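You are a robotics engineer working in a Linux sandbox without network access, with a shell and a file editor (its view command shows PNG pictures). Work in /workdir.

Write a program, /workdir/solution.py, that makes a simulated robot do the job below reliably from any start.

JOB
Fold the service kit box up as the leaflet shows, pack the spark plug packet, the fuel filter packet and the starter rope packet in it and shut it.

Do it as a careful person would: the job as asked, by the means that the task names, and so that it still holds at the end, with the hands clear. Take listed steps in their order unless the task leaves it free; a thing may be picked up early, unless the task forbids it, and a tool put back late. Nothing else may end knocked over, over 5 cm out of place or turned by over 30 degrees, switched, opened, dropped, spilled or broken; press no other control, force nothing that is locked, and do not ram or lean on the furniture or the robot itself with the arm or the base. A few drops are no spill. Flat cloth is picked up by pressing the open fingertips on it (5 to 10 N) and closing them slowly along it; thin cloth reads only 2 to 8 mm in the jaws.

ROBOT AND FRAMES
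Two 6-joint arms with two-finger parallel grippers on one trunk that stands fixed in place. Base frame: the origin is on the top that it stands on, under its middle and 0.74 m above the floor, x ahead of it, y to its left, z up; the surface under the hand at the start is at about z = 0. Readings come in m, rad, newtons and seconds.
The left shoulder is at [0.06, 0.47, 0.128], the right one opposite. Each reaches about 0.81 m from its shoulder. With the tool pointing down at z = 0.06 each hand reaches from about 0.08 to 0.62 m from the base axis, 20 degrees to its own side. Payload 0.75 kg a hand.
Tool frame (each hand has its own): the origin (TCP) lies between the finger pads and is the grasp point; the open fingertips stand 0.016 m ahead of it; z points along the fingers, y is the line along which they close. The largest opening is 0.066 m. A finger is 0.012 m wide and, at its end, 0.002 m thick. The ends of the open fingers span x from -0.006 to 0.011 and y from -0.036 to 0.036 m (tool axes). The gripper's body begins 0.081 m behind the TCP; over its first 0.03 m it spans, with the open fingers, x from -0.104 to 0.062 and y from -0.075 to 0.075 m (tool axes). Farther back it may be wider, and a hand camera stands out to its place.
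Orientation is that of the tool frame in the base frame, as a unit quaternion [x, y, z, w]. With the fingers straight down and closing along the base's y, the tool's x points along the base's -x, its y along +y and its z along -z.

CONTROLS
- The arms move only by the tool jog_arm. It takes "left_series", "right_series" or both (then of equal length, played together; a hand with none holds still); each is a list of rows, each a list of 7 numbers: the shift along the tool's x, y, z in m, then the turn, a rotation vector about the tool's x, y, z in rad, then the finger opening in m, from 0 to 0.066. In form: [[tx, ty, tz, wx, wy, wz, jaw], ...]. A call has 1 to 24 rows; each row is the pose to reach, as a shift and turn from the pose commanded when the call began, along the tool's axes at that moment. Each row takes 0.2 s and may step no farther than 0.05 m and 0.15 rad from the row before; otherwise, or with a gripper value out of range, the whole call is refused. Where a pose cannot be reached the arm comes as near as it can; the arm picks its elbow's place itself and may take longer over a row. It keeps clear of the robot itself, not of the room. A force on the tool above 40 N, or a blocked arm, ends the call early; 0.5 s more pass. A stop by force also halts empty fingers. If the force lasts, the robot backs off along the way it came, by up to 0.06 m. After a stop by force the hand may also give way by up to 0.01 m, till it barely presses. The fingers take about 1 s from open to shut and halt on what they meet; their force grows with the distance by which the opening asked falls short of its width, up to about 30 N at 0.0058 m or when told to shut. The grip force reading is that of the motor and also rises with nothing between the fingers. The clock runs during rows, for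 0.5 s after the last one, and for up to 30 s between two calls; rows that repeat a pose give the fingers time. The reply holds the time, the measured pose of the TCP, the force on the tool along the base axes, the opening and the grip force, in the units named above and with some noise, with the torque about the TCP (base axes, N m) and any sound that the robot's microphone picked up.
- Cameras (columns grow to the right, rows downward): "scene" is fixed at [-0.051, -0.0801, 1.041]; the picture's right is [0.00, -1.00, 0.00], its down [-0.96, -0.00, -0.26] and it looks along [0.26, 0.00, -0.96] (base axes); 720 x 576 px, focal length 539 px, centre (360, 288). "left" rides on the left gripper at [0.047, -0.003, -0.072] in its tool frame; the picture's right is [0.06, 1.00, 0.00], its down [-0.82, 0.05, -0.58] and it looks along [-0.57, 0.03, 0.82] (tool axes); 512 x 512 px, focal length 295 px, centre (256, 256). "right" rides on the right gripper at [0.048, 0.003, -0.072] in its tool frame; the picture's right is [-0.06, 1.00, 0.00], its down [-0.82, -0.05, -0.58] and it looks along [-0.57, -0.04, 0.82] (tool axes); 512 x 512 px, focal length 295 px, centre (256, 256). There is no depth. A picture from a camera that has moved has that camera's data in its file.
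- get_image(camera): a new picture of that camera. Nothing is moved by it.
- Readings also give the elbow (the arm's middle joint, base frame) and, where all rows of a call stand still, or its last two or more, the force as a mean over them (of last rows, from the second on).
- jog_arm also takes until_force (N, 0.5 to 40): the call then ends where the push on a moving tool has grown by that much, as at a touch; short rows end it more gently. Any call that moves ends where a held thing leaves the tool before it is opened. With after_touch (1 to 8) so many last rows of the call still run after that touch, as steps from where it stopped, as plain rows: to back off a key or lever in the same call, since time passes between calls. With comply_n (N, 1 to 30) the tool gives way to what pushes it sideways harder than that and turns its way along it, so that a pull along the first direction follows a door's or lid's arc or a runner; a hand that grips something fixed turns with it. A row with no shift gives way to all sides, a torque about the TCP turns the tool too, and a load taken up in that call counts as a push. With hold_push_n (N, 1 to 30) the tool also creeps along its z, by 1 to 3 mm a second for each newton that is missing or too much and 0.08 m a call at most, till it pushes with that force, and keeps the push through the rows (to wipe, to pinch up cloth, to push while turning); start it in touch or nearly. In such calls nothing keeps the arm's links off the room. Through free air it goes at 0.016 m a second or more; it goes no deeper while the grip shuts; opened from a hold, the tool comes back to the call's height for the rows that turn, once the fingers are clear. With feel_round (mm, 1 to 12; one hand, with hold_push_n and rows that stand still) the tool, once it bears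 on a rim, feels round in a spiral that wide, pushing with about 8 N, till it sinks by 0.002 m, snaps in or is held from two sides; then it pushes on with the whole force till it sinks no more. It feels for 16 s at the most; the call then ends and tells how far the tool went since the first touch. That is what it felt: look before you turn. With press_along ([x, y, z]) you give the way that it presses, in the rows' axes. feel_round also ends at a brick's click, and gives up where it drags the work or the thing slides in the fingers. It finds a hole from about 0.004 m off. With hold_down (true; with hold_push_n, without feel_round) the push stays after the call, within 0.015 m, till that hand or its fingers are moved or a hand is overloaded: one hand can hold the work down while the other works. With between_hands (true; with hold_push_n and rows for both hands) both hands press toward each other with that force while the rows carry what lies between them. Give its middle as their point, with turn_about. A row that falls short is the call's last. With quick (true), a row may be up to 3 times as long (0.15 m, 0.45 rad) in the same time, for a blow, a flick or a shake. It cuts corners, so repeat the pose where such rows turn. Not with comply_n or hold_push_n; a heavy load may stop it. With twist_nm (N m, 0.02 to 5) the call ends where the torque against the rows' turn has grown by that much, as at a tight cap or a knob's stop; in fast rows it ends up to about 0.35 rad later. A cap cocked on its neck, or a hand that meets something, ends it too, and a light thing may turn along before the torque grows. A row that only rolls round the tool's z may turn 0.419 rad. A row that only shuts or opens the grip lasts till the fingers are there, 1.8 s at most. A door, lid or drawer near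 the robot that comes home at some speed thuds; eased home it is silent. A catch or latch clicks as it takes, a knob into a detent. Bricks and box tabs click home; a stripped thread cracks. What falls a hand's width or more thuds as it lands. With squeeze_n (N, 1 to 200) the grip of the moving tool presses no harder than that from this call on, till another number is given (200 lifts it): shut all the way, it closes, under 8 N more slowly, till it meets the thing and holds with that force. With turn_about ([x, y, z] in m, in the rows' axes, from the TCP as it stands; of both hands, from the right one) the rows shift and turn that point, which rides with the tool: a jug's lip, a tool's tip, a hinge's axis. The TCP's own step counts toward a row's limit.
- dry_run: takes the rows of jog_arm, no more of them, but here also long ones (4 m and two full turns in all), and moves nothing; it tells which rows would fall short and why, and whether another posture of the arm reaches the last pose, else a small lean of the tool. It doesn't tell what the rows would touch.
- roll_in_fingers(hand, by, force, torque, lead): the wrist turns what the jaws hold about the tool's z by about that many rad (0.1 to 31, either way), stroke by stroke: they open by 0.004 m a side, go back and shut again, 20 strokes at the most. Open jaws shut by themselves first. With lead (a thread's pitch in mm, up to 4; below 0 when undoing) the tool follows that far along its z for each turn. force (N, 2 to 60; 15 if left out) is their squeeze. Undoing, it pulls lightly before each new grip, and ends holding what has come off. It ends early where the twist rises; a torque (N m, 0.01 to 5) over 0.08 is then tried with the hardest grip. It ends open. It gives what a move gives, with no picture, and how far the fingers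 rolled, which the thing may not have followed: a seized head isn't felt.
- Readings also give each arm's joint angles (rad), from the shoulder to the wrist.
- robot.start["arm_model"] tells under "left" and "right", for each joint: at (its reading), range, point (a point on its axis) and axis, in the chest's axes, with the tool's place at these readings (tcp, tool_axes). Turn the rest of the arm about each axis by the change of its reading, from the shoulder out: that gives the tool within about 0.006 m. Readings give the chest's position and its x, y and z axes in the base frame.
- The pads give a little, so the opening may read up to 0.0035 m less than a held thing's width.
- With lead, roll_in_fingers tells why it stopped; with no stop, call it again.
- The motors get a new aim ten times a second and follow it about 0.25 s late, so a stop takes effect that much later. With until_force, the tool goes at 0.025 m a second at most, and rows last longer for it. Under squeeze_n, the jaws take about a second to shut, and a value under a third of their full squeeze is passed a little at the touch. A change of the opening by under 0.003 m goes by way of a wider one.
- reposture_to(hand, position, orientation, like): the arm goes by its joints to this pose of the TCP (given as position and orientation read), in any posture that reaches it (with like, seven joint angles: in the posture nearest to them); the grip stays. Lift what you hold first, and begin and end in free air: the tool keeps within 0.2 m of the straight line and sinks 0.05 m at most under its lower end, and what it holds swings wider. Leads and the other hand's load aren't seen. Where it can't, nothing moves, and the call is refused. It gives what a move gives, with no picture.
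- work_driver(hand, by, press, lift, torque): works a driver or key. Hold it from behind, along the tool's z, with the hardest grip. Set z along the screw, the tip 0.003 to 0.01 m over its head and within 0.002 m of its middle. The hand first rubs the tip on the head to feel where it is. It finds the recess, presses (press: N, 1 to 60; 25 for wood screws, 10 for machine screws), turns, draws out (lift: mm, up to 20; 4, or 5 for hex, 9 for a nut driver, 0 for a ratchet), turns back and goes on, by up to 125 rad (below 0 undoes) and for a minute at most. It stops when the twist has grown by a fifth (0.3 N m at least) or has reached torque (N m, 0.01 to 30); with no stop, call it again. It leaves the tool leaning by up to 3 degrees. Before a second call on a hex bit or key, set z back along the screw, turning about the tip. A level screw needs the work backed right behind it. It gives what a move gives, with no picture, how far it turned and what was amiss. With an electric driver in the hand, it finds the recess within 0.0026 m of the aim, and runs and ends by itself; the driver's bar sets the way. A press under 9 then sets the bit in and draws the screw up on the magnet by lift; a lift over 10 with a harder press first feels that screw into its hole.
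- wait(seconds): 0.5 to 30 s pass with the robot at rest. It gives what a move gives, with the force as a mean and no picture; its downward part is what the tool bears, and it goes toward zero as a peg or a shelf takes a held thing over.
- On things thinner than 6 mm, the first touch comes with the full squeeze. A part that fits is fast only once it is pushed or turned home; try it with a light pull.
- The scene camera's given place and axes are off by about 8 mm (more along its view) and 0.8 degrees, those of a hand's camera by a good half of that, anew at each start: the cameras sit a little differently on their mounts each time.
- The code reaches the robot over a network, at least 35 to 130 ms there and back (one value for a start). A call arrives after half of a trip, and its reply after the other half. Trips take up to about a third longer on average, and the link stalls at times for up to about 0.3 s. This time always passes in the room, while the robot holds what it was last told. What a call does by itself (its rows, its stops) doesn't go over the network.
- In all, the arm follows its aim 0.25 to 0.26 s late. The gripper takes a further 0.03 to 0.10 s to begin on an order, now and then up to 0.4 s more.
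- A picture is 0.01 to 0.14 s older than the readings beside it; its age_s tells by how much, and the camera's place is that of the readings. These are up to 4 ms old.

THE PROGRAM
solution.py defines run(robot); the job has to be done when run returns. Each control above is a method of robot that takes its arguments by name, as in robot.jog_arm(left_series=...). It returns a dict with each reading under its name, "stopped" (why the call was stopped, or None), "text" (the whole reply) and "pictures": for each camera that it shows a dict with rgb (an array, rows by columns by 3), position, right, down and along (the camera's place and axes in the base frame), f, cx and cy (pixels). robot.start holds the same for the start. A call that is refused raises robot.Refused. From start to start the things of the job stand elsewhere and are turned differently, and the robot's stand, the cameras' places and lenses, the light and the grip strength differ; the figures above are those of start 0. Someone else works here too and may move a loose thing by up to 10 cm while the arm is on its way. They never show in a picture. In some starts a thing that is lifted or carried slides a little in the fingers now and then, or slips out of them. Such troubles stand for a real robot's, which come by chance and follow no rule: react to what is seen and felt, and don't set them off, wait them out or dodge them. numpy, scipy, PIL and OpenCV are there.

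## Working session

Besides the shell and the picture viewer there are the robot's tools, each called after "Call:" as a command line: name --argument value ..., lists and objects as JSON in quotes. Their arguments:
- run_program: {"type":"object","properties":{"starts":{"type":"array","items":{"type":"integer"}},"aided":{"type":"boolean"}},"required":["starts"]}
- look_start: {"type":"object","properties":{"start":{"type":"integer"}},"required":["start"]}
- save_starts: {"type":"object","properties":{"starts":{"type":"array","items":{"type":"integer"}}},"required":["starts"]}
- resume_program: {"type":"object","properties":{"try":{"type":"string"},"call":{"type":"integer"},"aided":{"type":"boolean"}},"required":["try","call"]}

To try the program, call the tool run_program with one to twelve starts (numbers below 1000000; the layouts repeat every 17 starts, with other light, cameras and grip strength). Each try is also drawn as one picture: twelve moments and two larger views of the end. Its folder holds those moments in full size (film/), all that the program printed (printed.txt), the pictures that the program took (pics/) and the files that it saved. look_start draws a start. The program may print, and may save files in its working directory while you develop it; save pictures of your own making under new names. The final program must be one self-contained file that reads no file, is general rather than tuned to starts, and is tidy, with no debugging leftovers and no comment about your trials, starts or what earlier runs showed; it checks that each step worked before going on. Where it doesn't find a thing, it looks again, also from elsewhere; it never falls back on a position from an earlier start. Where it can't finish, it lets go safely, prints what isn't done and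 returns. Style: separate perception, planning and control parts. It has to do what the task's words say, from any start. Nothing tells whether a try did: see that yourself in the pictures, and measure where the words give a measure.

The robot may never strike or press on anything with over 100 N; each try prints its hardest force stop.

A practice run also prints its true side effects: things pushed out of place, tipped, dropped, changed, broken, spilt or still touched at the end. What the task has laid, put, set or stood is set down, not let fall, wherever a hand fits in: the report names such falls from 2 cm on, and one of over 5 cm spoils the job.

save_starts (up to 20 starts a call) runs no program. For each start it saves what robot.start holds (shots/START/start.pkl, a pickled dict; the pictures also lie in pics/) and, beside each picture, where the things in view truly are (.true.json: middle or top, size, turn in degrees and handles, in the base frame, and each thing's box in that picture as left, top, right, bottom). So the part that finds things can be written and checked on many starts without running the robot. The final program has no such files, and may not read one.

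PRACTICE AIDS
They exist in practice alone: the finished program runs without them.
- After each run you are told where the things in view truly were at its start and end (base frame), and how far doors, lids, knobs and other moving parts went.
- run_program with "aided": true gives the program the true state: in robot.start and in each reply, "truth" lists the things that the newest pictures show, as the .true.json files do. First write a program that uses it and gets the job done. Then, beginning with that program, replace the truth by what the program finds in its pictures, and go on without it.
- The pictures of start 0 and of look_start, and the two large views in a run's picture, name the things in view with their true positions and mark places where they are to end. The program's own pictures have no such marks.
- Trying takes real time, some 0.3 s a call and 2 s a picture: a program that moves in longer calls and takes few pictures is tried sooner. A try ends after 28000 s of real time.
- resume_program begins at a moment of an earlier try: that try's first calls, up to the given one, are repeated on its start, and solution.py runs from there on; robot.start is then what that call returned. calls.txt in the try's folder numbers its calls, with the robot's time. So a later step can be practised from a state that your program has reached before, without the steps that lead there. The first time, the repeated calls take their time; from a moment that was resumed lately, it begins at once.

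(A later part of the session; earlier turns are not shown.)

```bash
cd /workdir; cat src/30_strokes.py
```

```text
# ======================================================================================
# Planning: strokes, the tool paths that fold the carton (all in the carton's frame)
# ======================================================================================

Stroke = namedtuple("Stroke", "legs cost")       # legs: {name: waypoints}, in the order of play
Hold = namedtuple("Hold", "pose cost margin")     # how the other hand presses the carton down meanwhile, with shut fingers
# holds: none if the carton need not be held; shapes: the fold angles on the way, last the angles at rest
Step = namedtuple("Step", "kind panel strokes holds shapes touched")

TILTS = ((0, 0), (18, 0.1), (-18, 0.1), (33, 0.25), (-33, 0.25))      # sideways tilt of the tool in degrees, and its cost
SKEWS = ((0, 0), (14, 0.3), (-14, 0.3), (28, 0.6), (-28, 0.6))        # the same for the turn of the jaws from square to a packet
FRONT = ("front wall", "wall top", "inner wall")
SIDES = {"left": -1, "right": 1}


def placed(T, waypoints):
    return [Waypoint(T @ point.pose, point.jaw, T[:3, :3] @ point.force) for point in waypoints]


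def leaning(inward, lean, roll, tilt):
    """Tool axes that close along inward, lean back from it and tilt to the side; roll says which finger is inside."""
    return tool_axes(rotation(inward * tilt) @ (inward * np.sin(lean) - EZ * np.cos(lean)), roll * inward)


def tip_drop(axes):
    """How far the lowest corner of a fingertip lies under the middle of its inner edge."""
    return 0.005 * abs(axes[2, 0]) + 0.002 * abs(axes[2, 1])


def front_angles(wall, rolled):
    """Fold angles from those, in degrees, of the front wall and of the two creases above it together."""
    return {"front wall": wall * DEG, **folded("inner wall", rolled * DEG)}


def at_rest(angles, folds):
    return {**angles, **{name: max(angles[name], rest_after(fold)) for name, fold in folds.items()}}


def folding_force(shape, crease, rest, point):
    """The least force at point that keeps a crease from springing back from its fold in shape to rest."""
    T = panel_pose(shape, crease)
    lever = np.cross(T[:3, :3] @ HINGE_AXES[crease], point - transform(T, PANELS[crease].hinge))
    ears = np.interp(shape[crease], [132 * DEG, 150 * DEG], [0, 0.2]) * crease.endswith("side")      # they bear on the floor
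    return lever * (crease_moment(crease, shape[crease], rest) + ears) / (lever @ lever)


def lift_stroke(name, hinge, length, end, push, roll):
    """Lift a panel off the table by friction: the outer fingertip is pushed against its edge and rises."""
    out, jaw = PANELS[name].outward, 0.062
    axes = leaning(-out, 5 * DEG, roll, 0)

    def at(radius, angle=0.0, height=0.0, push=0.0, down=0.0):
        spoke = out * np.cos(angle) + EZ * np.sin(angle)
        point = hinge * [1, 1, 0] + radius * spoke + (height + tip_drop(axes)) * EZ
        force = np.cross(HINGE_AXES[name], spoke) * crease_moment(name, angle, 0) / length - push * spoke - down * EZ
        return Waypoint(tool_at(point, axes, fingertip(-roll, jaw)), jaw, force)

    clear, touching, rises = length + 0.004, length - 0.001, np.r_[0.0008, 0.002, 0.0033, np.arange(0.005, end * length, 0.002)]
    return {"hover": [at(length + 0.012, height=0.035)._replace(jaw=JAW_OPEN)],
            "reach": [at(length + 0.008, height=0.006), at(clear), at(clear, down=4), at(clear, push=4, down=3),
                      at(touching, push=5, down=4), at(touching, push=8, down=3)],
            "work": [at(touching, push=push, down=3)] + [at(touching, rise / length, push=push) for rise in rises],
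            "leave": [at(length + 0.014, 0.8 * end), at(length + 0.014, 0.8 * end, 0.03)]}


def behind(angles, folds, name, edge, depth, lean):
    """Where a leaning fingertip is that bears on a panel's outer face, that deep below the point edge."""
    overhang = max(0.0, np.pi / 2 - lean - sum(folds.values()))
    point = edge - depth * (PANELS[name].outward * np.cos(overhang) + EZ * np.sin(overhang))
    point = transform(panel_pose({**angles, **folds}, name), point)
    return np.r_[point[:2], max(point[2], 0.003)]


def fold_stroke(angles, crease, panel, edge, schedule, lean, roll, tilt):
    """Fold a crease with the outer finger behind a lifted panel, a little below the point edge, through the folds in schedule."""
    out, axes, depth, narrow = PANELS[panel].outward, leaning(-PANELS[panel].outward, lean, roll, tilt), 0.011, 0.03

    def at(point, jaw, force=NO_FORCE):
        return Waypoint(tool_at(point + (tip_drop(axes) - 0.001) * EZ, axes, fingertip(-roll, jaw)), jaw, force)

    tips = [behind(angles, folds, panel, edge, depth, lean) for folds in schedule]
    sums = np.array([sum(folds.values()) for folds in schedule])
    first = behind(angles, {part: angles[part] for part in schedule[0]}, panel, edge, depth, lean)
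    clear = np.r_[first[:2], max(tips[-1][2] + 0.03, 0.075)]
    return {"hover": [at(first + 0.02 * out + 0.045 * EZ, JAW_OPEN)],
            "reach": [at(first + 0.016 * out + 0.004 * EZ, JAW_OPEN), at(first + 0.004 * out, JAW_OPEN)],
            "work": [at(tip, np.interp(total, [50 * DEG, 100 * DEG], [JAW_OPEN, narrow]), folding_force({**angles, **folds}, crease, angles[crease], tip))
                     for tip, total, folds in zip(tips, sums, schedule)],
            "back": [at(tips[k], narrow) for k in range(len(sums))[::-2] if 0.56 * sums[-1] < sums[k] <= sums[k:].min()],
            "leave": [at(clear, 0.04), at(clear + 0.01 * out + 0.02 * EZ, JAW_OPEN)]}


def ear_stroke(angles, name, roll, tilt):
    """Pinch an ear from above, turn it about its crease well past square, and let it spring back."""
    ear, side = PANELS[name], PANELS[name].parent
    up = PANELS[side].outward
    grasp = ear.hinge * [0, 1, 1] + up * (HALF_WIDTH + 0.028) + 0.046 * ear.outward

    def at(side_angle, ear_angle, jaw, back=0.0):
        T = panel_pose({**angles, side: side_angle, name: ear_angle}, name)
        axes = tool_axes(rotation(EZ * tilt) @ -up, roll * EZ)
        return Waypoint(T @ tool_at(grasp + back * up, axes), jaw)

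    start, stand, square, end = angles[name], angles[side], 90 * DEG, (172 if angles["inner wall"] > 60 * DEG else 165) * DEG
    return {"hover": [at(stand, start, JAW_OPEN, 0.05)],
            "reach": [at(stand, start, 0.04)],
            "work": [at(np.interp(k, [0, 4], [stand, square]), e, 0.0) for k, e in enumerate(np.linspace(start, end, 14))],
            "back": [at(square, e, 0.0) for e in np.linspace(end, 95 * DEG, 6)[1:]],
            "leave": [at(square, 90 * DEG, 0.025), at(square, 90 * DEG, 0.025, 0.05)]}


def raise_stroke(angles, wing, end, first_slant, roll):
    """Pinch a wing and swing the lid and the back wall up by it. The wing may pivot between the pads;
    the slant is that of the tool towards the flap."""
    grasp = np.array([PANELS[wing].outward[0] * (WING_HINGE + 0.027), 0.167, CARD / 2])

    def at(wall, slant, jaw, back=0.0):
        lid = panel_pose({**angles, "back wall": wall}, "lid")
        axes = tool_axes(-EZ * np.cos(slant) - EY * np.sin(slant), roll * EX)
        point = transform(crease_turn(wing, angles[wing]), grasp)
        return Waypoint(lid @ pose(point - back * axes[:, 2], axes), jaw)

    start, rest, last_slant = angles["back wall"], rest_after(end) + 6 * DEG, 43 * DEG
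    walls = np.linspace(start, end, 13)
    slants = np.minimum(first_slant + walls - start, last_slant)
    freed = np.interp(rest, walls, slants)
    return {"hover": [at(start, first_slant, JAW_OPEN, 0.06)],
            "reach": [at(start, first_slant, 0.03, 0.03), at(start, first_slant, 0.03)],
            "work": [at(wall, slant, 0.0) for wall, slant in zip(walls, slants)],
            "back": [at(wall, slant, 0.0) for wall, slant in zip(walls[::-1], slants[::-1]) if wall > rest] + [at(rest, freed, 0.0)],
            "leave": [at(rest, freed, 0.02), at(rest, freed, 0.02, 0.06)]}


def bend_stroke(angles, name, tip, end, freed, down, lead, roll, tilt):
    """Pinch a raised panel from its free edge, with the fingertips at tip, turn it about its crease till the folds are as in end,
    and let it go when they are as in freed. The table takes up the crease's moment if the hand bears down so hard.
    The tool comes in turned by lead, and its closing does that much of the fold."""
    axes = tool_axes(rotation(EZ * tilt) @ -PANELS[name].outward, roll * EZ)

    def at(folds, jaw, back=0.0, down=0.0):
        return Waypoint(panel_pose({**angles, **folds}, name) @ withdrawn(tool_at(tip, axes), back), jaw, -down * EZ)

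    def between(a, b, t):
        return {part: a[part] + t * (b[part] - a[part]) for part in end}

    start = {**angles, name: angles[name] + np.sign(end[name] - angles[name]) * lead}
    freed = {**angles, name: rest_after(end[name]) + 15 * DEG, **freed}
    return {"hover": [at(start, JAW_OPEN, 0.07)],
            "reach": [at(start, JAW_OPEN, 0.03), at(start, JAW_OPEN)],
            "work": [at(between(start, end, t), 0.0, down=down * min(4 * t, 1)) for t in np.linspace(0, 1, 12)],
            "back": [at(between(end, freed, t), 0.0, down=down * (1 - t)) for t in np.linspace(0, 1, 5)[1:]],
            "leave": [at(freed, 0.05), at(freed, 0.05, 0.07)]}


def roll_stroke(angles, x, roll, tilt):
    """Roll the inner wall over with the inner fingertip while the outer one backs the front wall, and pinch it home."""
    def at(wall, rolled, lean, forward=0, down=0, away=0.0):
        T = panel_pose({**angles, **front_angles(wall, rolled)}, "inner wall")
        point = transform(T, [x, np.interp(rolled, (110, 155), (-0.1476, -0.155)), -away])
        jaw = max(point[1] + HALF_DEPTH + CARD / 2, 0.04 * (rolled < 110), 0.008) / np.cos(lean * DEG)
        return Waypoint(tool_at(point, leaning(EY, lean * DEG, roll, tilt), fingertip(roll, jaw)), jaw - 0.002, np.array([0, forward, -down]))

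    def backing(wall, push=0, away=0.0):
        T = panel_pose({**angles, "front wall": wall * DEG}, "front wall")
        axes = leaning(EY, np.clip(93 - wall, 32, 45) * DEG, roll, tilt)
        return Waypoint(tool_at(transform(T, [x, -0.097, -away]), axes, fingertip(-roll, JAW_OPEN)), JAW_OPEN, push * T[:3, 2])

    wall, rolled, shares = angles["front wall"] / DEG, fold_of(angles, "inner wall") / DEG, np.linspace(0, 1, 7)
    if rolled < 80:
        near = at(wall, rolled, 32, away=0.008)
        rising = [at(wall + t * (87 - wall), rolled + t * (92 - rolled), 32, 2 * np.sin(np.pi * t) + 1.5 * t, 6 * t * t) for t in shares]
    else:      # pressed while it hangs over the ears, the inner wall would only bend them
        near, rising = backing(wall, away=0.01), [backing(wall + t * (87 - wall), 8 * t) for t in shares]
    tabs_down = at(89, 160, 0)
    # The tabs catch on the floor, and get past it only when the pinched wall is drawn upwards.
    # They would spring across their slots, were the wall not pushed down as the fingers ease off.
    return {"hover": [Waypoint(pose([0, -0.02, 0.035]) @ near.pose, JAW_OPEN)],
            "reach": [near],
            "work": rising + [at(*state) for state in ((88, 110, 22, 3, 8 * (rolled < 100)), (88, 125, 13, 4, 9), (88, 140, 6, 3, 8), (89, 155, 0, 2, 6))],
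            "tuck": [Waypoint(tabs_down.pose, 0.0, np.array([0, -0.4, 1]) * pull) for pull in (0, 3, 6, 9, 12, 12, 15, 15, 15)],
            "seat": [Waypoint(at(90, 180, 0).pose, jaw / 1000, -10 * EZ) for jaw in (0, 0, 3, 6, 6, 6, 6, 9, 9, 12)],
            "leave": [Waypoint(at(90, 180, 0).pose, 0.03), Waypoint(raised(tabs_down.pose, 0.065), 0.03)]}


def latch_stroke(x, roll, tilt):
    """Press on top of the rolled front wall till its tabs sink into the slots."""
    axes = leaning(EY, 0, roll, tilt)
    T = tool_at([x, -0.057, RIM + 0.001 + tip_drop(axes)], axes)
    return {"hover": [Waypoint(raised(T, 0.06), JAW_OPEN)],
            "reach": [Waypoint(raised(T, 0.02), 0.0), Waypoint(raised(T, 0.004), 0.0)],
            "work": [Waypoint(T, 0.0, -push * EZ) for push in (0, 6, 12, 17, 22, 26, 26, 26)],
            "leave": [Waypoint(T, 0.0), Waypoint(raised(T, 0.05), 0.04)]}


def shut_stroke(angles, x, roll, tilt):
    """Bring the lid over with the outer finger, tuck the flap in with the inner one, and press the lid down."""
    # The outer fingertip is set so near the ridge that the flap's edge passes freely by the inner one.
    # Squeezing the flap drives the back wall outwards till the wings bear on the ears, so the hand goes that way from the first.
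    ridge, back, rest = np.array([x, FLAP_HINGE, -0.002]), 0.026, angles["flap"] / DEG
    squeeze = -0.0075 if angles["lid"] < 22 * DEG else -0.006       # a lid that is creased already comes deeper between the fingers

    def waypoint(point, lean, jaw, force):
        axes = leaning(-EY, lean, roll, tilt)
        return Waypoint(tool_at(point + tip_drop(axes) * EZ, axes, fingertip(-roll, jaw)), jaw, force)

    def pushing(wall, lid, lean, away=0.0):
        folds = {"back wall": wall * DEG, "lid": lid * DEG}
        point, crease = behind(angles, folds, "lid", ridge, back, lean), "back wall" if wall < 90 else "lid"
        return waypoint(point + away * EY, lean, JAW_OPEN, 0.6 * folding_force({**angles, **folds}, crease, angles[crease], point))

    def straddling(wall, lid, flap, down, slack=squeeze):
        """One fingertip on the lid, and one on the flap, down mm from the ridge; the pads give a little, and slip a little."""
        shape = {**angles, "back wall": wall * DEG, "lid": lid * DEG, "flap": flap * DEG}
        outer = transform(panel_pose(shape, "lid"), ridge - back * EY)
        inner = transform(panel_pose(shape, "flap"), ridge * [1, 1, 0] + down / 1000 * EY)
        span, force = inner - outer, 0.6 * folding_force(shape, "lid", 0.0, outer) + 0.3 * (90 - wall) * EY
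        return waypoint(outer, np.arctan2(span[2], -span[1]), min(np.linalg.norm(span) + slack, JAW_OPEN), force)

    wall, lid, lean = angles["back wall"] / DEG, angles["lid"] / DEG, 20 * DEG
    down = waypoint(np.array([x, -0.025, RIM + 0.001]), 0.0, 0.045, NO_FORCE)
    if is_ajar(angles):
        near = straddling(wall, lid + 3, rest, 24, 0.016)
        work = [near]
        tuck = [straddling(wall, lid + t * (64 - lid), rest + t * (110 - rest), 26, squeeze * t) for t in np.linspace(0, 1, 5)]
    else:
        near, lid = pushing(wall, lid, lean, 0.022), min(lid + 6, 45)
        work = [pushing(a, lid, lean) for a in np.linspace(wall, 91, 7)] + [pushing(91, a, lean) for a in np.linspace(lid, 50, 6)[1:]]
        tuck = [straddling(88 - 4 * min(2 * t, 1), 52 + 7 * t, rest + t * (110 - rest), 26, squeeze * t) for t in np.linspace(0, 1, 5)]
    return {"hover": [Waypoint(withdrawn(near.pose, 0.09), JAW_OPEN)],
            "reach": [near._replace(force=NO_FORCE)],
            "work": work,
            "tuck": tuck,
            "enter": [straddling(86, 62, 110, 26), straddling(87.5, 67, 110, 25.5), straddling(88, 72, 110, 25), straddling(88, 77, 106, 21)],
            "home": [straddling(88, 80, 98, 14, -0.001), straddling(88, 84, 90, 7, 0.008), down._replace(force=-4 * EZ)],
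            "leave": [down, Waypoint(raised(down.pose, 0.02), JAW_OPEN), Waypoint(raised(down.pose, 0.09), JAW_OPEN)]}


def press_stroke(x, roll, tilt):
    """Press down a lid whose flap is tucked in."""
    axes = leaning(EY, 0, roll, tilt)
    T = tool_at([x, -0.025, RIM + 0.001 + tip_drop(axes)], axes)
    return {"hover": [Waypoint(raised(T, 0.08), JAW_OPEN)],
            "home": [Waypoint(raised(T, 0.04), 0.0), Waypoint(T, 0.0, -4 * EZ)],
            "leave": [Waypoint(T, 0.0), Waypoint(raised(T, 0.08), 0.04)]}


def pointing_down(bearing, lean, quarter_turns):
    return rotation(bearing * DEG * EZ) @ rotation((180 + lean) * DEG * EY) @ rotation(quarter_turns * np.pi / 2 * EZ)


def flat_holds(xs, ys):
    """Ways to press the fingertips on level card, at a grid of points given in mm."""
    holds = []
    for lean, spacing in ((0, 360), (22, 45), (38, 30), (52, 30)):
        for bearing, roll in itertools.product(range(0, 360, spacing), range(4)):
            axes = pointing_down(bearing, lean, roll)
            corner = TIP - np.sign(axes[2].round(2)) * [0.005, 0.002, 0]
            holds += [Hold(tool_at([x / 1000, y / 1000, CARD], axes, corner), lean / 400, 0.004) for x in xs for y in ys]
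    return holds


def wall_holds():
    """Ways to press the fingertips on an end of the front wall, with their edge level across its top."""
    holds = []
    for s, turn, lean, roll in itertools.product((-1, 1), (-20, 0, 20, 38), (35, 48, 60), (1, -1)):
        inward = rotation(-s * turn * DEG * EZ) @ (-s * EX)
        point = np.array([s * 0.086, -0.0575, RIM]) + 0.002 * rotation(np.cross(inward, EZ) * lean * DEG) @ inward
        holds.append(Hold(tool_at(point, leaning(inward, lean * DEG, roll, 0)), lean / 600 + abs(turn) / 300, 0.004))
    return holds


def _flap_site(name):
    """Hinge point, length, places along the edge to work at, and hold points for a panel that starts on the table."""
    hinge, s = PANELS[name].hinge, PANELS[name].outward[0]
    if name in FRONT:
        return PANELS["front wall"].hinge, 0.0992, (0, -0.022, 0.022), flat_holds((-45, 0, 45), (-10, 25))
    if name.endswith("wing"):
        return hinge + 0.015 * EY, 0.0395, (0,), flat_holds((0, -35 * s, -65 * s), (140, 190))
    return hinge, 0.0474, (0, -0.03, 0.03), flat_holds((-10 * s, -45 * s), (-35, 0, 35))


def lift_step(angles, name):
    hinge, length, places, holds = _flap_site(name)
    # pushed harder, the front would buckle at its upper crease, which would then take all of the roll
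    end, push, fold = (45 * DEG, 7.5, 36 * DEG) if name in FRONT else (40 * DEG, 15, 40 * DEG)
    strokes = [Stroke(lift_stroke(name, hinge + along * HINGE_AXES[name], length, end, push, roll), abs(along))
               for along in places for roll in (1, -1)]
    return Step("lift", name, strokes, holds, [angles, {**angles, name: end}, at_rest(angles, {name: fold})], family(name))


def fold_step(angles, name):
    (hinge, length, places, holds), out = _flap_site(name), PANELS[name].outward
    if name == "front wall":
        wall, rolled = angles["front wall"] / DEG, fold_of(angles, "inner wall") / DEG
        schedule = [front_angles(a, rolled + min(2 * (a - wall), 18)) for a in np.linspace(wall, 86, 13)]
    else:
        first, *others = (146, 132, 146, 156, 134, 150, 158, 164) if name.endswith("side") else (170,)
        schedule = [{name: a} for a in np.r_[np.linspace(angles[name], first * DEG, 13), np.array(others) * DEG]]
    edge, panel = hinge * [1, 1, 0] + length * out, "inner wall" if name in FRONT else name
    strokes = [Stroke(fold_stroke(angles, name, panel, edge + along * HINGE_AXES[name], schedule, lean * DEG, roll, tilt * DEG),
                      cost + abs(along) + (lean - 32) / 200)
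               for along in places for lean in (32, 45) for roll in (1, -1) for tilt, cost in TILTS[:3]]
    shapes = [{**angles, **folds} for folds in schedule[::3]] + [at_rest(angles, schedule[-1])]
    if name.endswith("side"):      # the floor sets the ears back
        shapes[-1].update({ear: -35 * DEG for ear in family(name) - {name}})
    return Step("fold", name, strokes, holds, shapes, family(name))


def ear_step(angles, name):
    s, side = PANELS[PANELS[name].parent].outward[0], PANELS[name].parent
    holds = flat_holds((-10 * s, -45 * s), (-30, 0, 30)) + flat_holds((-50, 0, 50), [88, 140, 190] + [-135, -88] * int(angles["front wall"] < 3 * DEG))
    strokes = [Stroke(ear_stroke(angles, name, roll, tilt * DEG), cost) for roll in (1, -1) for tilt, cost in TILTS]
    shapes = [{**angles, name: a} for a in np.r_[np.linspace(angles[name], 165 * DEG, 6), 84 * DEG]]
    return Step("pinch", name, strokes, holds, shapes, {name, side})


def raise_step(angles, name):
    end = 86 * DEG
    strokes = [Stroke(raise_stroke(angles, side + " wing", end, slant * DEG, roll), (43 - slant) / 300)
               for side in SIDES for slant in (43, 15, -10) for roll in (1, -1)]
    shapes = [{**angles, name: a} for a in np.r_[np.linspace(angles[name], end, 6), rest_after(end)]]
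    return Step("pinch", name, strokes, flat_holds((-40, -15, 15, 40), (0, 15, 30)), shapes, family(name))


def bend_step(angles, name):
    """Only a light crease of the flap keeps the lid shut. The inner wall is turned together with the wall top, about the lower
    of their creases; left to itself, the upper one might take all of the roll, and the tabs would not reach their slots."""
    freed, holds = {}, []
    if name == "flap":
        crease, y, end, down = name, FLAP_HINGE + 0.011, {name: 102 * DEG}, 0
        if angles[name] > 55 * DEG:       # creased too hard, it is bent back
            end, freed = {name: 28 * DEG}, {name: 48 * DEG}
        if angles["lid"] > 22 * DEG:      # the lid must be drawn back, or the hand would have to come from below
            drawn = {"back wall": 32 * DEG, "lid": 8 * DEG}
            end, freed, holds = {**end, **drawn}, {**freed, **{part: (angles[part] + drawn[part]) / 2 for part in drawn}}, wall_holds()
    else:
        angles = {**angles, "wall top": fold_of(angles, name), "inner wall": 0.0}
        crease, y, end, down = "wall top", -0.1107, {"front wall": 33 * DEG, "wall top": 106 * DEG}, 9
    strokes = [Stroke(bend_stroke(angles, crease, [x, y, CARD / 2], end, freed, down, lead * DEG, roll, tilt * DEG), cost + abs(x) + lead / 200)
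               for x in (0, -0.02, 0.02) for lead in (0, 15, 28) for roll in (1, -1) for tilt, cost in TILTS]
    shapes = [{**angles, **{part: angles[part] + t * (end[part] - angles[part]) for part in end}} for t in np.linspace(0, 1, 6)]
    return Step("bend", name, strokes, holds, shapes + [{**at_rest(angles, end), **freed}], set().union(*map(family, end)))


def roll_step(angles, name):
    strokes = [Stroke(roll_stroke(angles, x, roll, tilt * DEG), cost + abs(x))
               for x in (0, -0.015, 0.015) for roll in (1, -1) for tilt, cost in TILTS]
    shapes = [angles] + [{**angles, **front_angles(wall, rolled)} for wall, rolled in ((66, 72), (88, 92), (88, 140), (90, 180))]
    shapes.append({**angles, **front_angles(90, 180), **{part: 88 * DEG for part in PANELS if part.endswith(("side", "front ear"))}})
    return Step("roll", name, strokes, flat_holds((-50, -20, 20, 50), (10, 25)), shapes,
                set(FRONT) | {"left front ear", "right front ear"})


def latch_step(angles, name):
    strokes = [Stroke(latch_stroke(x, roll, tilt * DEG), cost + abs(x)) for x in (0, -0.04, 0.04) for roll in (1, -1) for tilt, cost in TILTS]
    return Step("latch", name, strokes, flat_holds((-50, -20, 20, 50), (10, 25, 140)), [angles, {**angles, **front_angles(90, 180)}],
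                set(FRONT) | {"left front ear", "right front ear"})


def shut_step(angles, name):
    if lid_slope(angles) < 14 * DEG:
        strokes = [Stroke(press_stroke(x, roll, tilt * DEG), cost + abs(x)) for x in (0, -0.03, 0.03) for roll in (1, -1) for tilt, cost in TILTS]
        return Step("press_home", name, strokes, [], [angles, {**angles, **tucked(90 * DEG, 0)}], family("back wall"))
    strokes = [Stroke(shut_stroke(angles, x, roll, tilt * DEG), cost + abs(x))
               for x in (0, -0.025, 0.025) for roll in (1, -1) for tilt, cost in TILTS]
    if is_ajar(angles):
        return Step("shut", name, strokes, [], [angles, {**angles, **tucked(90 * DEG, 0)}], family("back wall"))
    shapes = [angles, {**angles, "back wall": angles["back wall"] / 2 + 45 * DEG}]
    shapes += [{**angles, "back wall": 90 * DEG, "lid": max(a * DEG, angles["lid"])} for a in (0, 22, 45, 90)]
    shapes[-1:-1] = [{**shapes[-1], "lid": 62 * DEG}]
    shapes[-1]["flap"] = 88 * DEG
    return Step("shut", name, strokes, wall_holds(), shapes, family("back wall"))


Handle = namedtuple("Handle", "hover grip pinch cost")


def handles(angles):
    """Ways to slide the carton: both fingertips pressed on a small flat panel, or a pinch on a side wall."""
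    found, lid_flat = [], angles["back wall"] + angles["lid"] < 3 * DEG
    for side, s in SIDES.items():
        spots = [((0.107, -0.087), 0), ((0.107, 0.086), 0)] if abs(angles[side + " side"]) < 3 * DEG else []
        spots += [((0.122, 0.177), 0.3)] if lid_flat and angles[side + " wing"] < 3 * DEG else []
        for ((x, y), cost), roll, (tilt, extra) in itertools.product(spots, (1, -1), TILTS):
            axes = leaning(EY, 0, roll, tilt * DEG)
            T = tool_at([s * x, y, CARD + tip_drop(axes)], axes)
            found.append(Handle(Waypoint(raised(T, 0.04), JAW_OPEN), Waypoint(T, 0.044, -14 * EZ), False, cost + extra))
        for y, roll, (tilt, extra) in itertools.product((0, -0.025, 0.025) * int(angles[side + " side"] > 55 * DEG and not is_ajar(angles)), (1, -1), TILTS):
            wall = panel_pose(angles, side + " side")
            axes = tool_axes(rotation(EZ * tilt * DEG) @ (-s * EX), roll * EZ)
            hover, grip = (wall @ tool_at([s * (HALF_WIDTH + height), y, CARD / 2], axes) for height in (0.08, 0.025))
            found.append(Handle(Waypoint(hover, 0.045), Waypoint(grip, 0.03), True, extra + 4 * abs(y)))
    return found


def grasps(size):
    """Tool poses that take a packet, in its own frame, each with the width between the pads and a cost."""
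    poses, widths, costs = [], [], []
    for closing, width, extra in ((EY, size[1], 0), (EX, size[0], 0.25))[:1 + (size[0] < 0.058)]:
        for roll, lean, (skew, cost) in itertools.product((1, -1), (0, 16, -16, 32, -32, 46, -46, 51, -51), SKEWS):
            if (width + 0.012 * abs(np.sin(skew * DEG))) / np.cos(skew * DEG) > JAW_OPEN - 0.005:
                continue
            axes = rotation(skew * DEG * EZ) @ leaning(closing, 0, roll, lean * DEG)
            short = 0.008 * unit(axes[:, 2] * [1, 1, 0]) * (abs(lean) > 50)      # for the longest reach, by the near end
            poses.append(tool_at((0.004 + tip_drop(axes) - 0.007 * axes[2, 2]) * EZ - short, axes, TIP - 0.007 * EZ))
            widths.append(width)
            costs.append(extra + cost + abs(lean) / 150)
    return np.array(poses), np.array(widths), np.array(costs)


def slots(name):
    """Poses for a packet in the carton, and their costs: side by side, and clear of the front, where the flap swings in."""
    best = {"starter rope": -0.006, "fuel filter": 0.048, "spark plug": -0.056}[name]
    places = np.array([(x, 0.005, yaw) for x in (best, best - 0.006, best + 0.006, -0.056, -0.028, 0, 0.028, 0.056) for yaw in (np.pi / 2, -np.pi / 2)])
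    return pose(CARD * EZ) @ table_pose(*places.T), np.minimum(10 * np.abs(places[:, 0] - best), 0.5)


def in_carton(packet):
    """Whether a packet, placed in the carton's frame, lies on the floor and out of the way of the wings and the flap."""
    x, y, _ = transform(table_pose(*packet.place), cuboid_corners(packet.size)).T
    return np.abs(x).max() < 0.084 and y.min() > -0.044 and y.max() < 0.058


def next_moves(angles, tries, latched):
    """The steps, as maker and panel, of which any may come next; none once the carton is ready to be packed.
    tries counts the steps made so far, and latched tells that the front's tabs are home."""
    degrees = {name: fold_of(angles, name) / DEG for name in PANELS}
    front_ears, back_ears = ([side + end for side in SIDES] for end in (" front ear", " back ear"))

    def creasing(names, good, bearable):
        return [(lift_step if degrees[name] < 5 else fold_step, name) for name in names
                if degrees[name] < (good if tries[fold_step, name] < 3 else bearable)]

    def turning_in(names, good, bearable):
        return [(ear_step, name) for name in names if degrees[name] < (good if tries[ear_step, name] < 2 + 2 * latched else bearable)]

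    wall, rolled = degrees["front wall"], degrees["inner wall"]
    if is_rolled(angles):
        if tries[latch_step, "inner wall"] < (1 if latched else 3):
            return [(latch_step, "inner wall")]
        if degrees["back wall"] < 25:
            return turning_in(back_ears, 83, 77) + creasing([side + " wing" for side in SIDES], 86, 80) or [(raise_step, "back wall")]
        least, most = (40, 70) if tries[bend_step, "flap"] < 3 + tries[shut_step, "lid"] // 2 else (30, 120)
        return [] if least <= degrees["flap"] <= most or is_ajar(angles) else [(bend_step, "flap")]
    sides = [side + " side" for side in SIDES if max(degrees[side + " front ear"], degrees[side + " back ear"]) < 40]
    if wall < 28 and rolled < 42:
        front = lift_step if 2 * wall + rolled < (12 if tries[lift_step, "front wall"] < 4 else 6) else fold_step, "front wall"
    else:
        front = bend_step if rolled < (42 if tries[bend_step, "inner wall"] < 3 else 30) else roll_step, "inner wall"
    return creasing(sides, 83, 74) or turning_in(front_ears + back_ears, 76 if wall < 5 else 60, 60) or [front]


def scans_after(step):
    """The panels to measure after a step, parents first, each with the range in which its fold may lie."""
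    ranges = {step.panel: (-50 if step.panel.endswith("ear") else -3, 100 if step.panel in ("back wall", "lid") else 115)}
    if step.panel in FRONT:
        ranges = dict(zip(FRONT, ((-3, 70), (0, 29), (-3, 60)) if step.panel == "front wall" else ((20, 97), (0, 99), (-3, 125))))
    if step.panel in FRONT and step.kind == "lift":
        ranges = dict(zip(FRONT, ((-3, 30), (0, 24), (-3, 6))))
    if step.panel == "flap":
        wall, lid = step.shapes[0]["back wall"] / DEG, step.shapes[0]["lid"] / DEG
        ranges = {"back wall": (wall - 20, wall + 20), "lid": (lid / 2 - 13, lid + 25), "flap": (-3, 90)}
    if step.panel == "lid":
        ranges = {"back wall": (20, 96), "lid": (-3, 100), "flap": (-3, 110)}
    if step.kind == "fold" and step.panel.endswith("side"):
        ranges.update({ear: (-60, 25) for ear in sorted(family(step.panel) - {step.panel})})
    return {name: np.array(limits) * DEG for name, limits in ranges.items()}
```

```bash
cd /workdir; sed -n 327,412p src/60_job.py; for s in 302 308; do d=$(ls -d runs/099_start$s*); echo $d; cat $d/printed.txt; wc -l $d/calls.txt; ls $d/pics | wc -l; ls $d/pics | tail -40 | grep png | tr '\n' ' '; done
```

```text
    def touching(self, hand):
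        try:
            yield
        except Trouble:
            self.back_off(hand)
            raise

    # ---- holding the carton down ----

    def press(self, hand, point):
        """Touch down lightly, then press from the height that was felt; gives the waypoint at that height."""
        self.play(hand, [Waypoint(raised(point.pose, 0.007), point.jaw), Waypoint(point.pose, point.jaw),
                         Waypoint(point.pose, point.jaw, -5 * EZ)], 0.006)
        felt = self.miss(hand, point)[2]
        if abs(felt) > 0.006:
            raise Trouble("the %s hand did not come down on the card" % hand)
        point = point._replace(pose=raised(point.pose, felt))
        self.play(hand, [point._replace(force=-5 * EZ), point], onward=True)
        return point

    def hold(self, hand, T):
        self.hover(hand, Waypoint(raised(T, HOVER), 0.045))
        with self.touching(hand):
            self.play(hand, [Waypoint(raised(T, 0.014), 0.0)], free=True)
            self.press(hand, Waypoint(T, 0.0, bracing(NO_FORCE)))
        self.held = hand, T

    # ---- strokes ----

    def take_stance(self, stance):
        hand = stance.hand
        if stance.hold is None:
            self.let_go()
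            self.park(OTHER[hand])
        elif not (self.holding(OTHER[hand]) and np.allclose(self.held[1], stance.hold) and self.servo.arms[OTHER[hand]].exact):
            self.let_go()
            self.park(hand)
            self.hold(OTHER[hand], stance.hold)
        self.hover(hand, stance.stroke.legs["hover"][0])

    def perform(self, step, stance):
        """Play the stroke; what has come of it is then unknown."""
        try:
            with self.touching(stance.hand):
                getattr(self, "_" + step.kind)(stance.hand, stance.stroke.legs)
            self.servo.overloads = 0
            self.estimator.expect_folds({name: angle for name, angle in step.shapes[-1].items() if angle != step.shapes[0][name]}, 0.06)
        finally:
            self.estimator.loosen(0.005, 0.04, 0.03)
            self.unknown = scans_after(step)

    def _lift(self, hand, legs):
        self.play(hand, legs["hover"] + legs["reach"][:1])
        self.play(hand, legs["reach"][1:], 0.003, onward=True)
        way = unit(legs["reach"][-1].force * [1, 1, 0])
        felt = way * np.clip(way @ self.miss(hand, legs["reach"][-1]), -0.005, 0.005)
        self.servo.shift_aim(hand, self.carton[:3, :3] @ felt)
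        self.play(hand, placed(pose(felt), legs["work"]), onward=True)
        self.play(hand, legs["leave"], onward=True)

    def _fold(self, hand, legs):
        self.play(hand, legs["reach"])
        self.play(hand, legs["work"], 0.006, onward=True)
        self.play(hand, legs["back"] + legs["leave"], onward=True)

    def _bend(self, hand, legs):
        self._pinch(hand, legs, 200)

    def _pinch(self, hand, legs, squeeze=12):
        self.play(hand, legs["reach"])
        if np.linalg.norm(self.miss(hand, legs["reach"][-1])) > 0.009:
            raise Trouble("the fingers did not get round the card")
        self.servo.grip(hand, 0.0, squeeze_n=squeeze)
        self.play(hand, legs["work"])
        self.play(hand, legs["back"], onward=True)
        self.play(hand, legs["leave"], squeeze_n=200)

    def _roll(self, hand, legs):
        self.play(hand, legs["reach"])
        self.play(hand, legs["work"], 0.004, onward=True)
        self.servo.grip(hand, 0.0)
        here = inverse(self.carton) @ self.servo.tool(hand)
        for _ in range(3):
            with contextlib.suppress(Overload):
                self.play(hand, [point._replace(pose=here) for point in legs["tuck"]], onward=True)
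            if self.servo.arms[hand].jaw < 0.0105:
runs/099_start302
Trying again, as the arm stopped in row 9 (right hand): the force on the tool passed its limit at 40 N.
Trying again, as the arm stopped in row 23 (left hand): the force on the tool passed its limit at 40 N.
Giving up, as inner wall has been tried too often.
Not done: folding the box up, packing the starter rope packet, packing the fuel filter packet, packing the spark plug packet, shutting the box.
614 runs/099_start302/calls.txt
296
574_left.png 577_left.png 582_right.png 587_left.png 597_left.png 599_left.png 604_right.png 610_left.png 620_left.png 622_left.png 627_left.png 632_left.png 638_right.png 643_right.png 645_right.png 650_right.png 652_right.png 657_right.png 660_left.png 665_right.png runs/099_start308
Trying again, as the arm stopped in row 10 (left hand): the force on the tool passed its limit at 40 N.
Trying again, as the arm stopped in row 21 (right hand): the force on the tool passed its limit at 40 N.
Trying again, as the arm stopped in row 5 (left hand): the force on the tool passed its limit at 40 N.
Trying again, as the arm stopped in row 7 (left hand): the force on the tool passed its limit at 45 N.
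Trying again, as the arm stopped in row 10 (left hand): the force on the tool passed its limit at 40 N.
Giving up, as inner wall has been tried too often.
Not done: folding the box up, packing the starter rope packet, packing the fuel filter packet, packing the spark plug packet, shutting the box.
583 runs/099_start308/calls.txt
276
546_scene.png 548_right.png 551_right.png 556_right.png 560_left.png 565_left.png 567_left.png 573_left.png 576_left.png 581_left.png 584_right.png 589_right.png 592_left.png 593_scene.png 599_right.png 600_scene.png 620_right.png 622_right.png 627_left.png 632_right.png 
```

```bash
cd /workdir; d=$(ls -d runs/099_start308*); head -3 $d/calls.txt | cut -c1-300; grep -n -i -E "stop|click" $d/calls.txt | cut -c1-250 | head -30; d=$(ls -d runs/099_start302*); grep -n -i -E "stop|click" $d/calls.txt | cut -c1-250 | head -30; ls $d
```

```text
1 1.1 s reposture_to
2 4.5 s jog_arm
3 5.4 s reposture_to
calls.txt
film
film.png
pics
printed.txt
solution.py
```

```bash
cd /workdir; python3 - <<'E'
from PIL import Image, ImageDraw
import glob,os
for s in (308,302):
    fs=sorted(glob.glob(f'runs/099_start{s}/pics/*_left.png')+glob.glob(f'runs/099_start{s}/pics/*_right.png'))[-42:]
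    W=Image.new('RGB',(7*280,6*280))
    for k,f in enumerate(fs):
        im=Image.open(f).convert('RGB').resize((280,280)); ImageDraw.Draw(im).text((3,3),os.path.basename(f),fill=(255,255,0))
        W.paste(im,((k%7)*280,(k//7)*280))
    W.save(f'v/last_{s}.jpg',quality=85)
E
```

```text
(no output)
```

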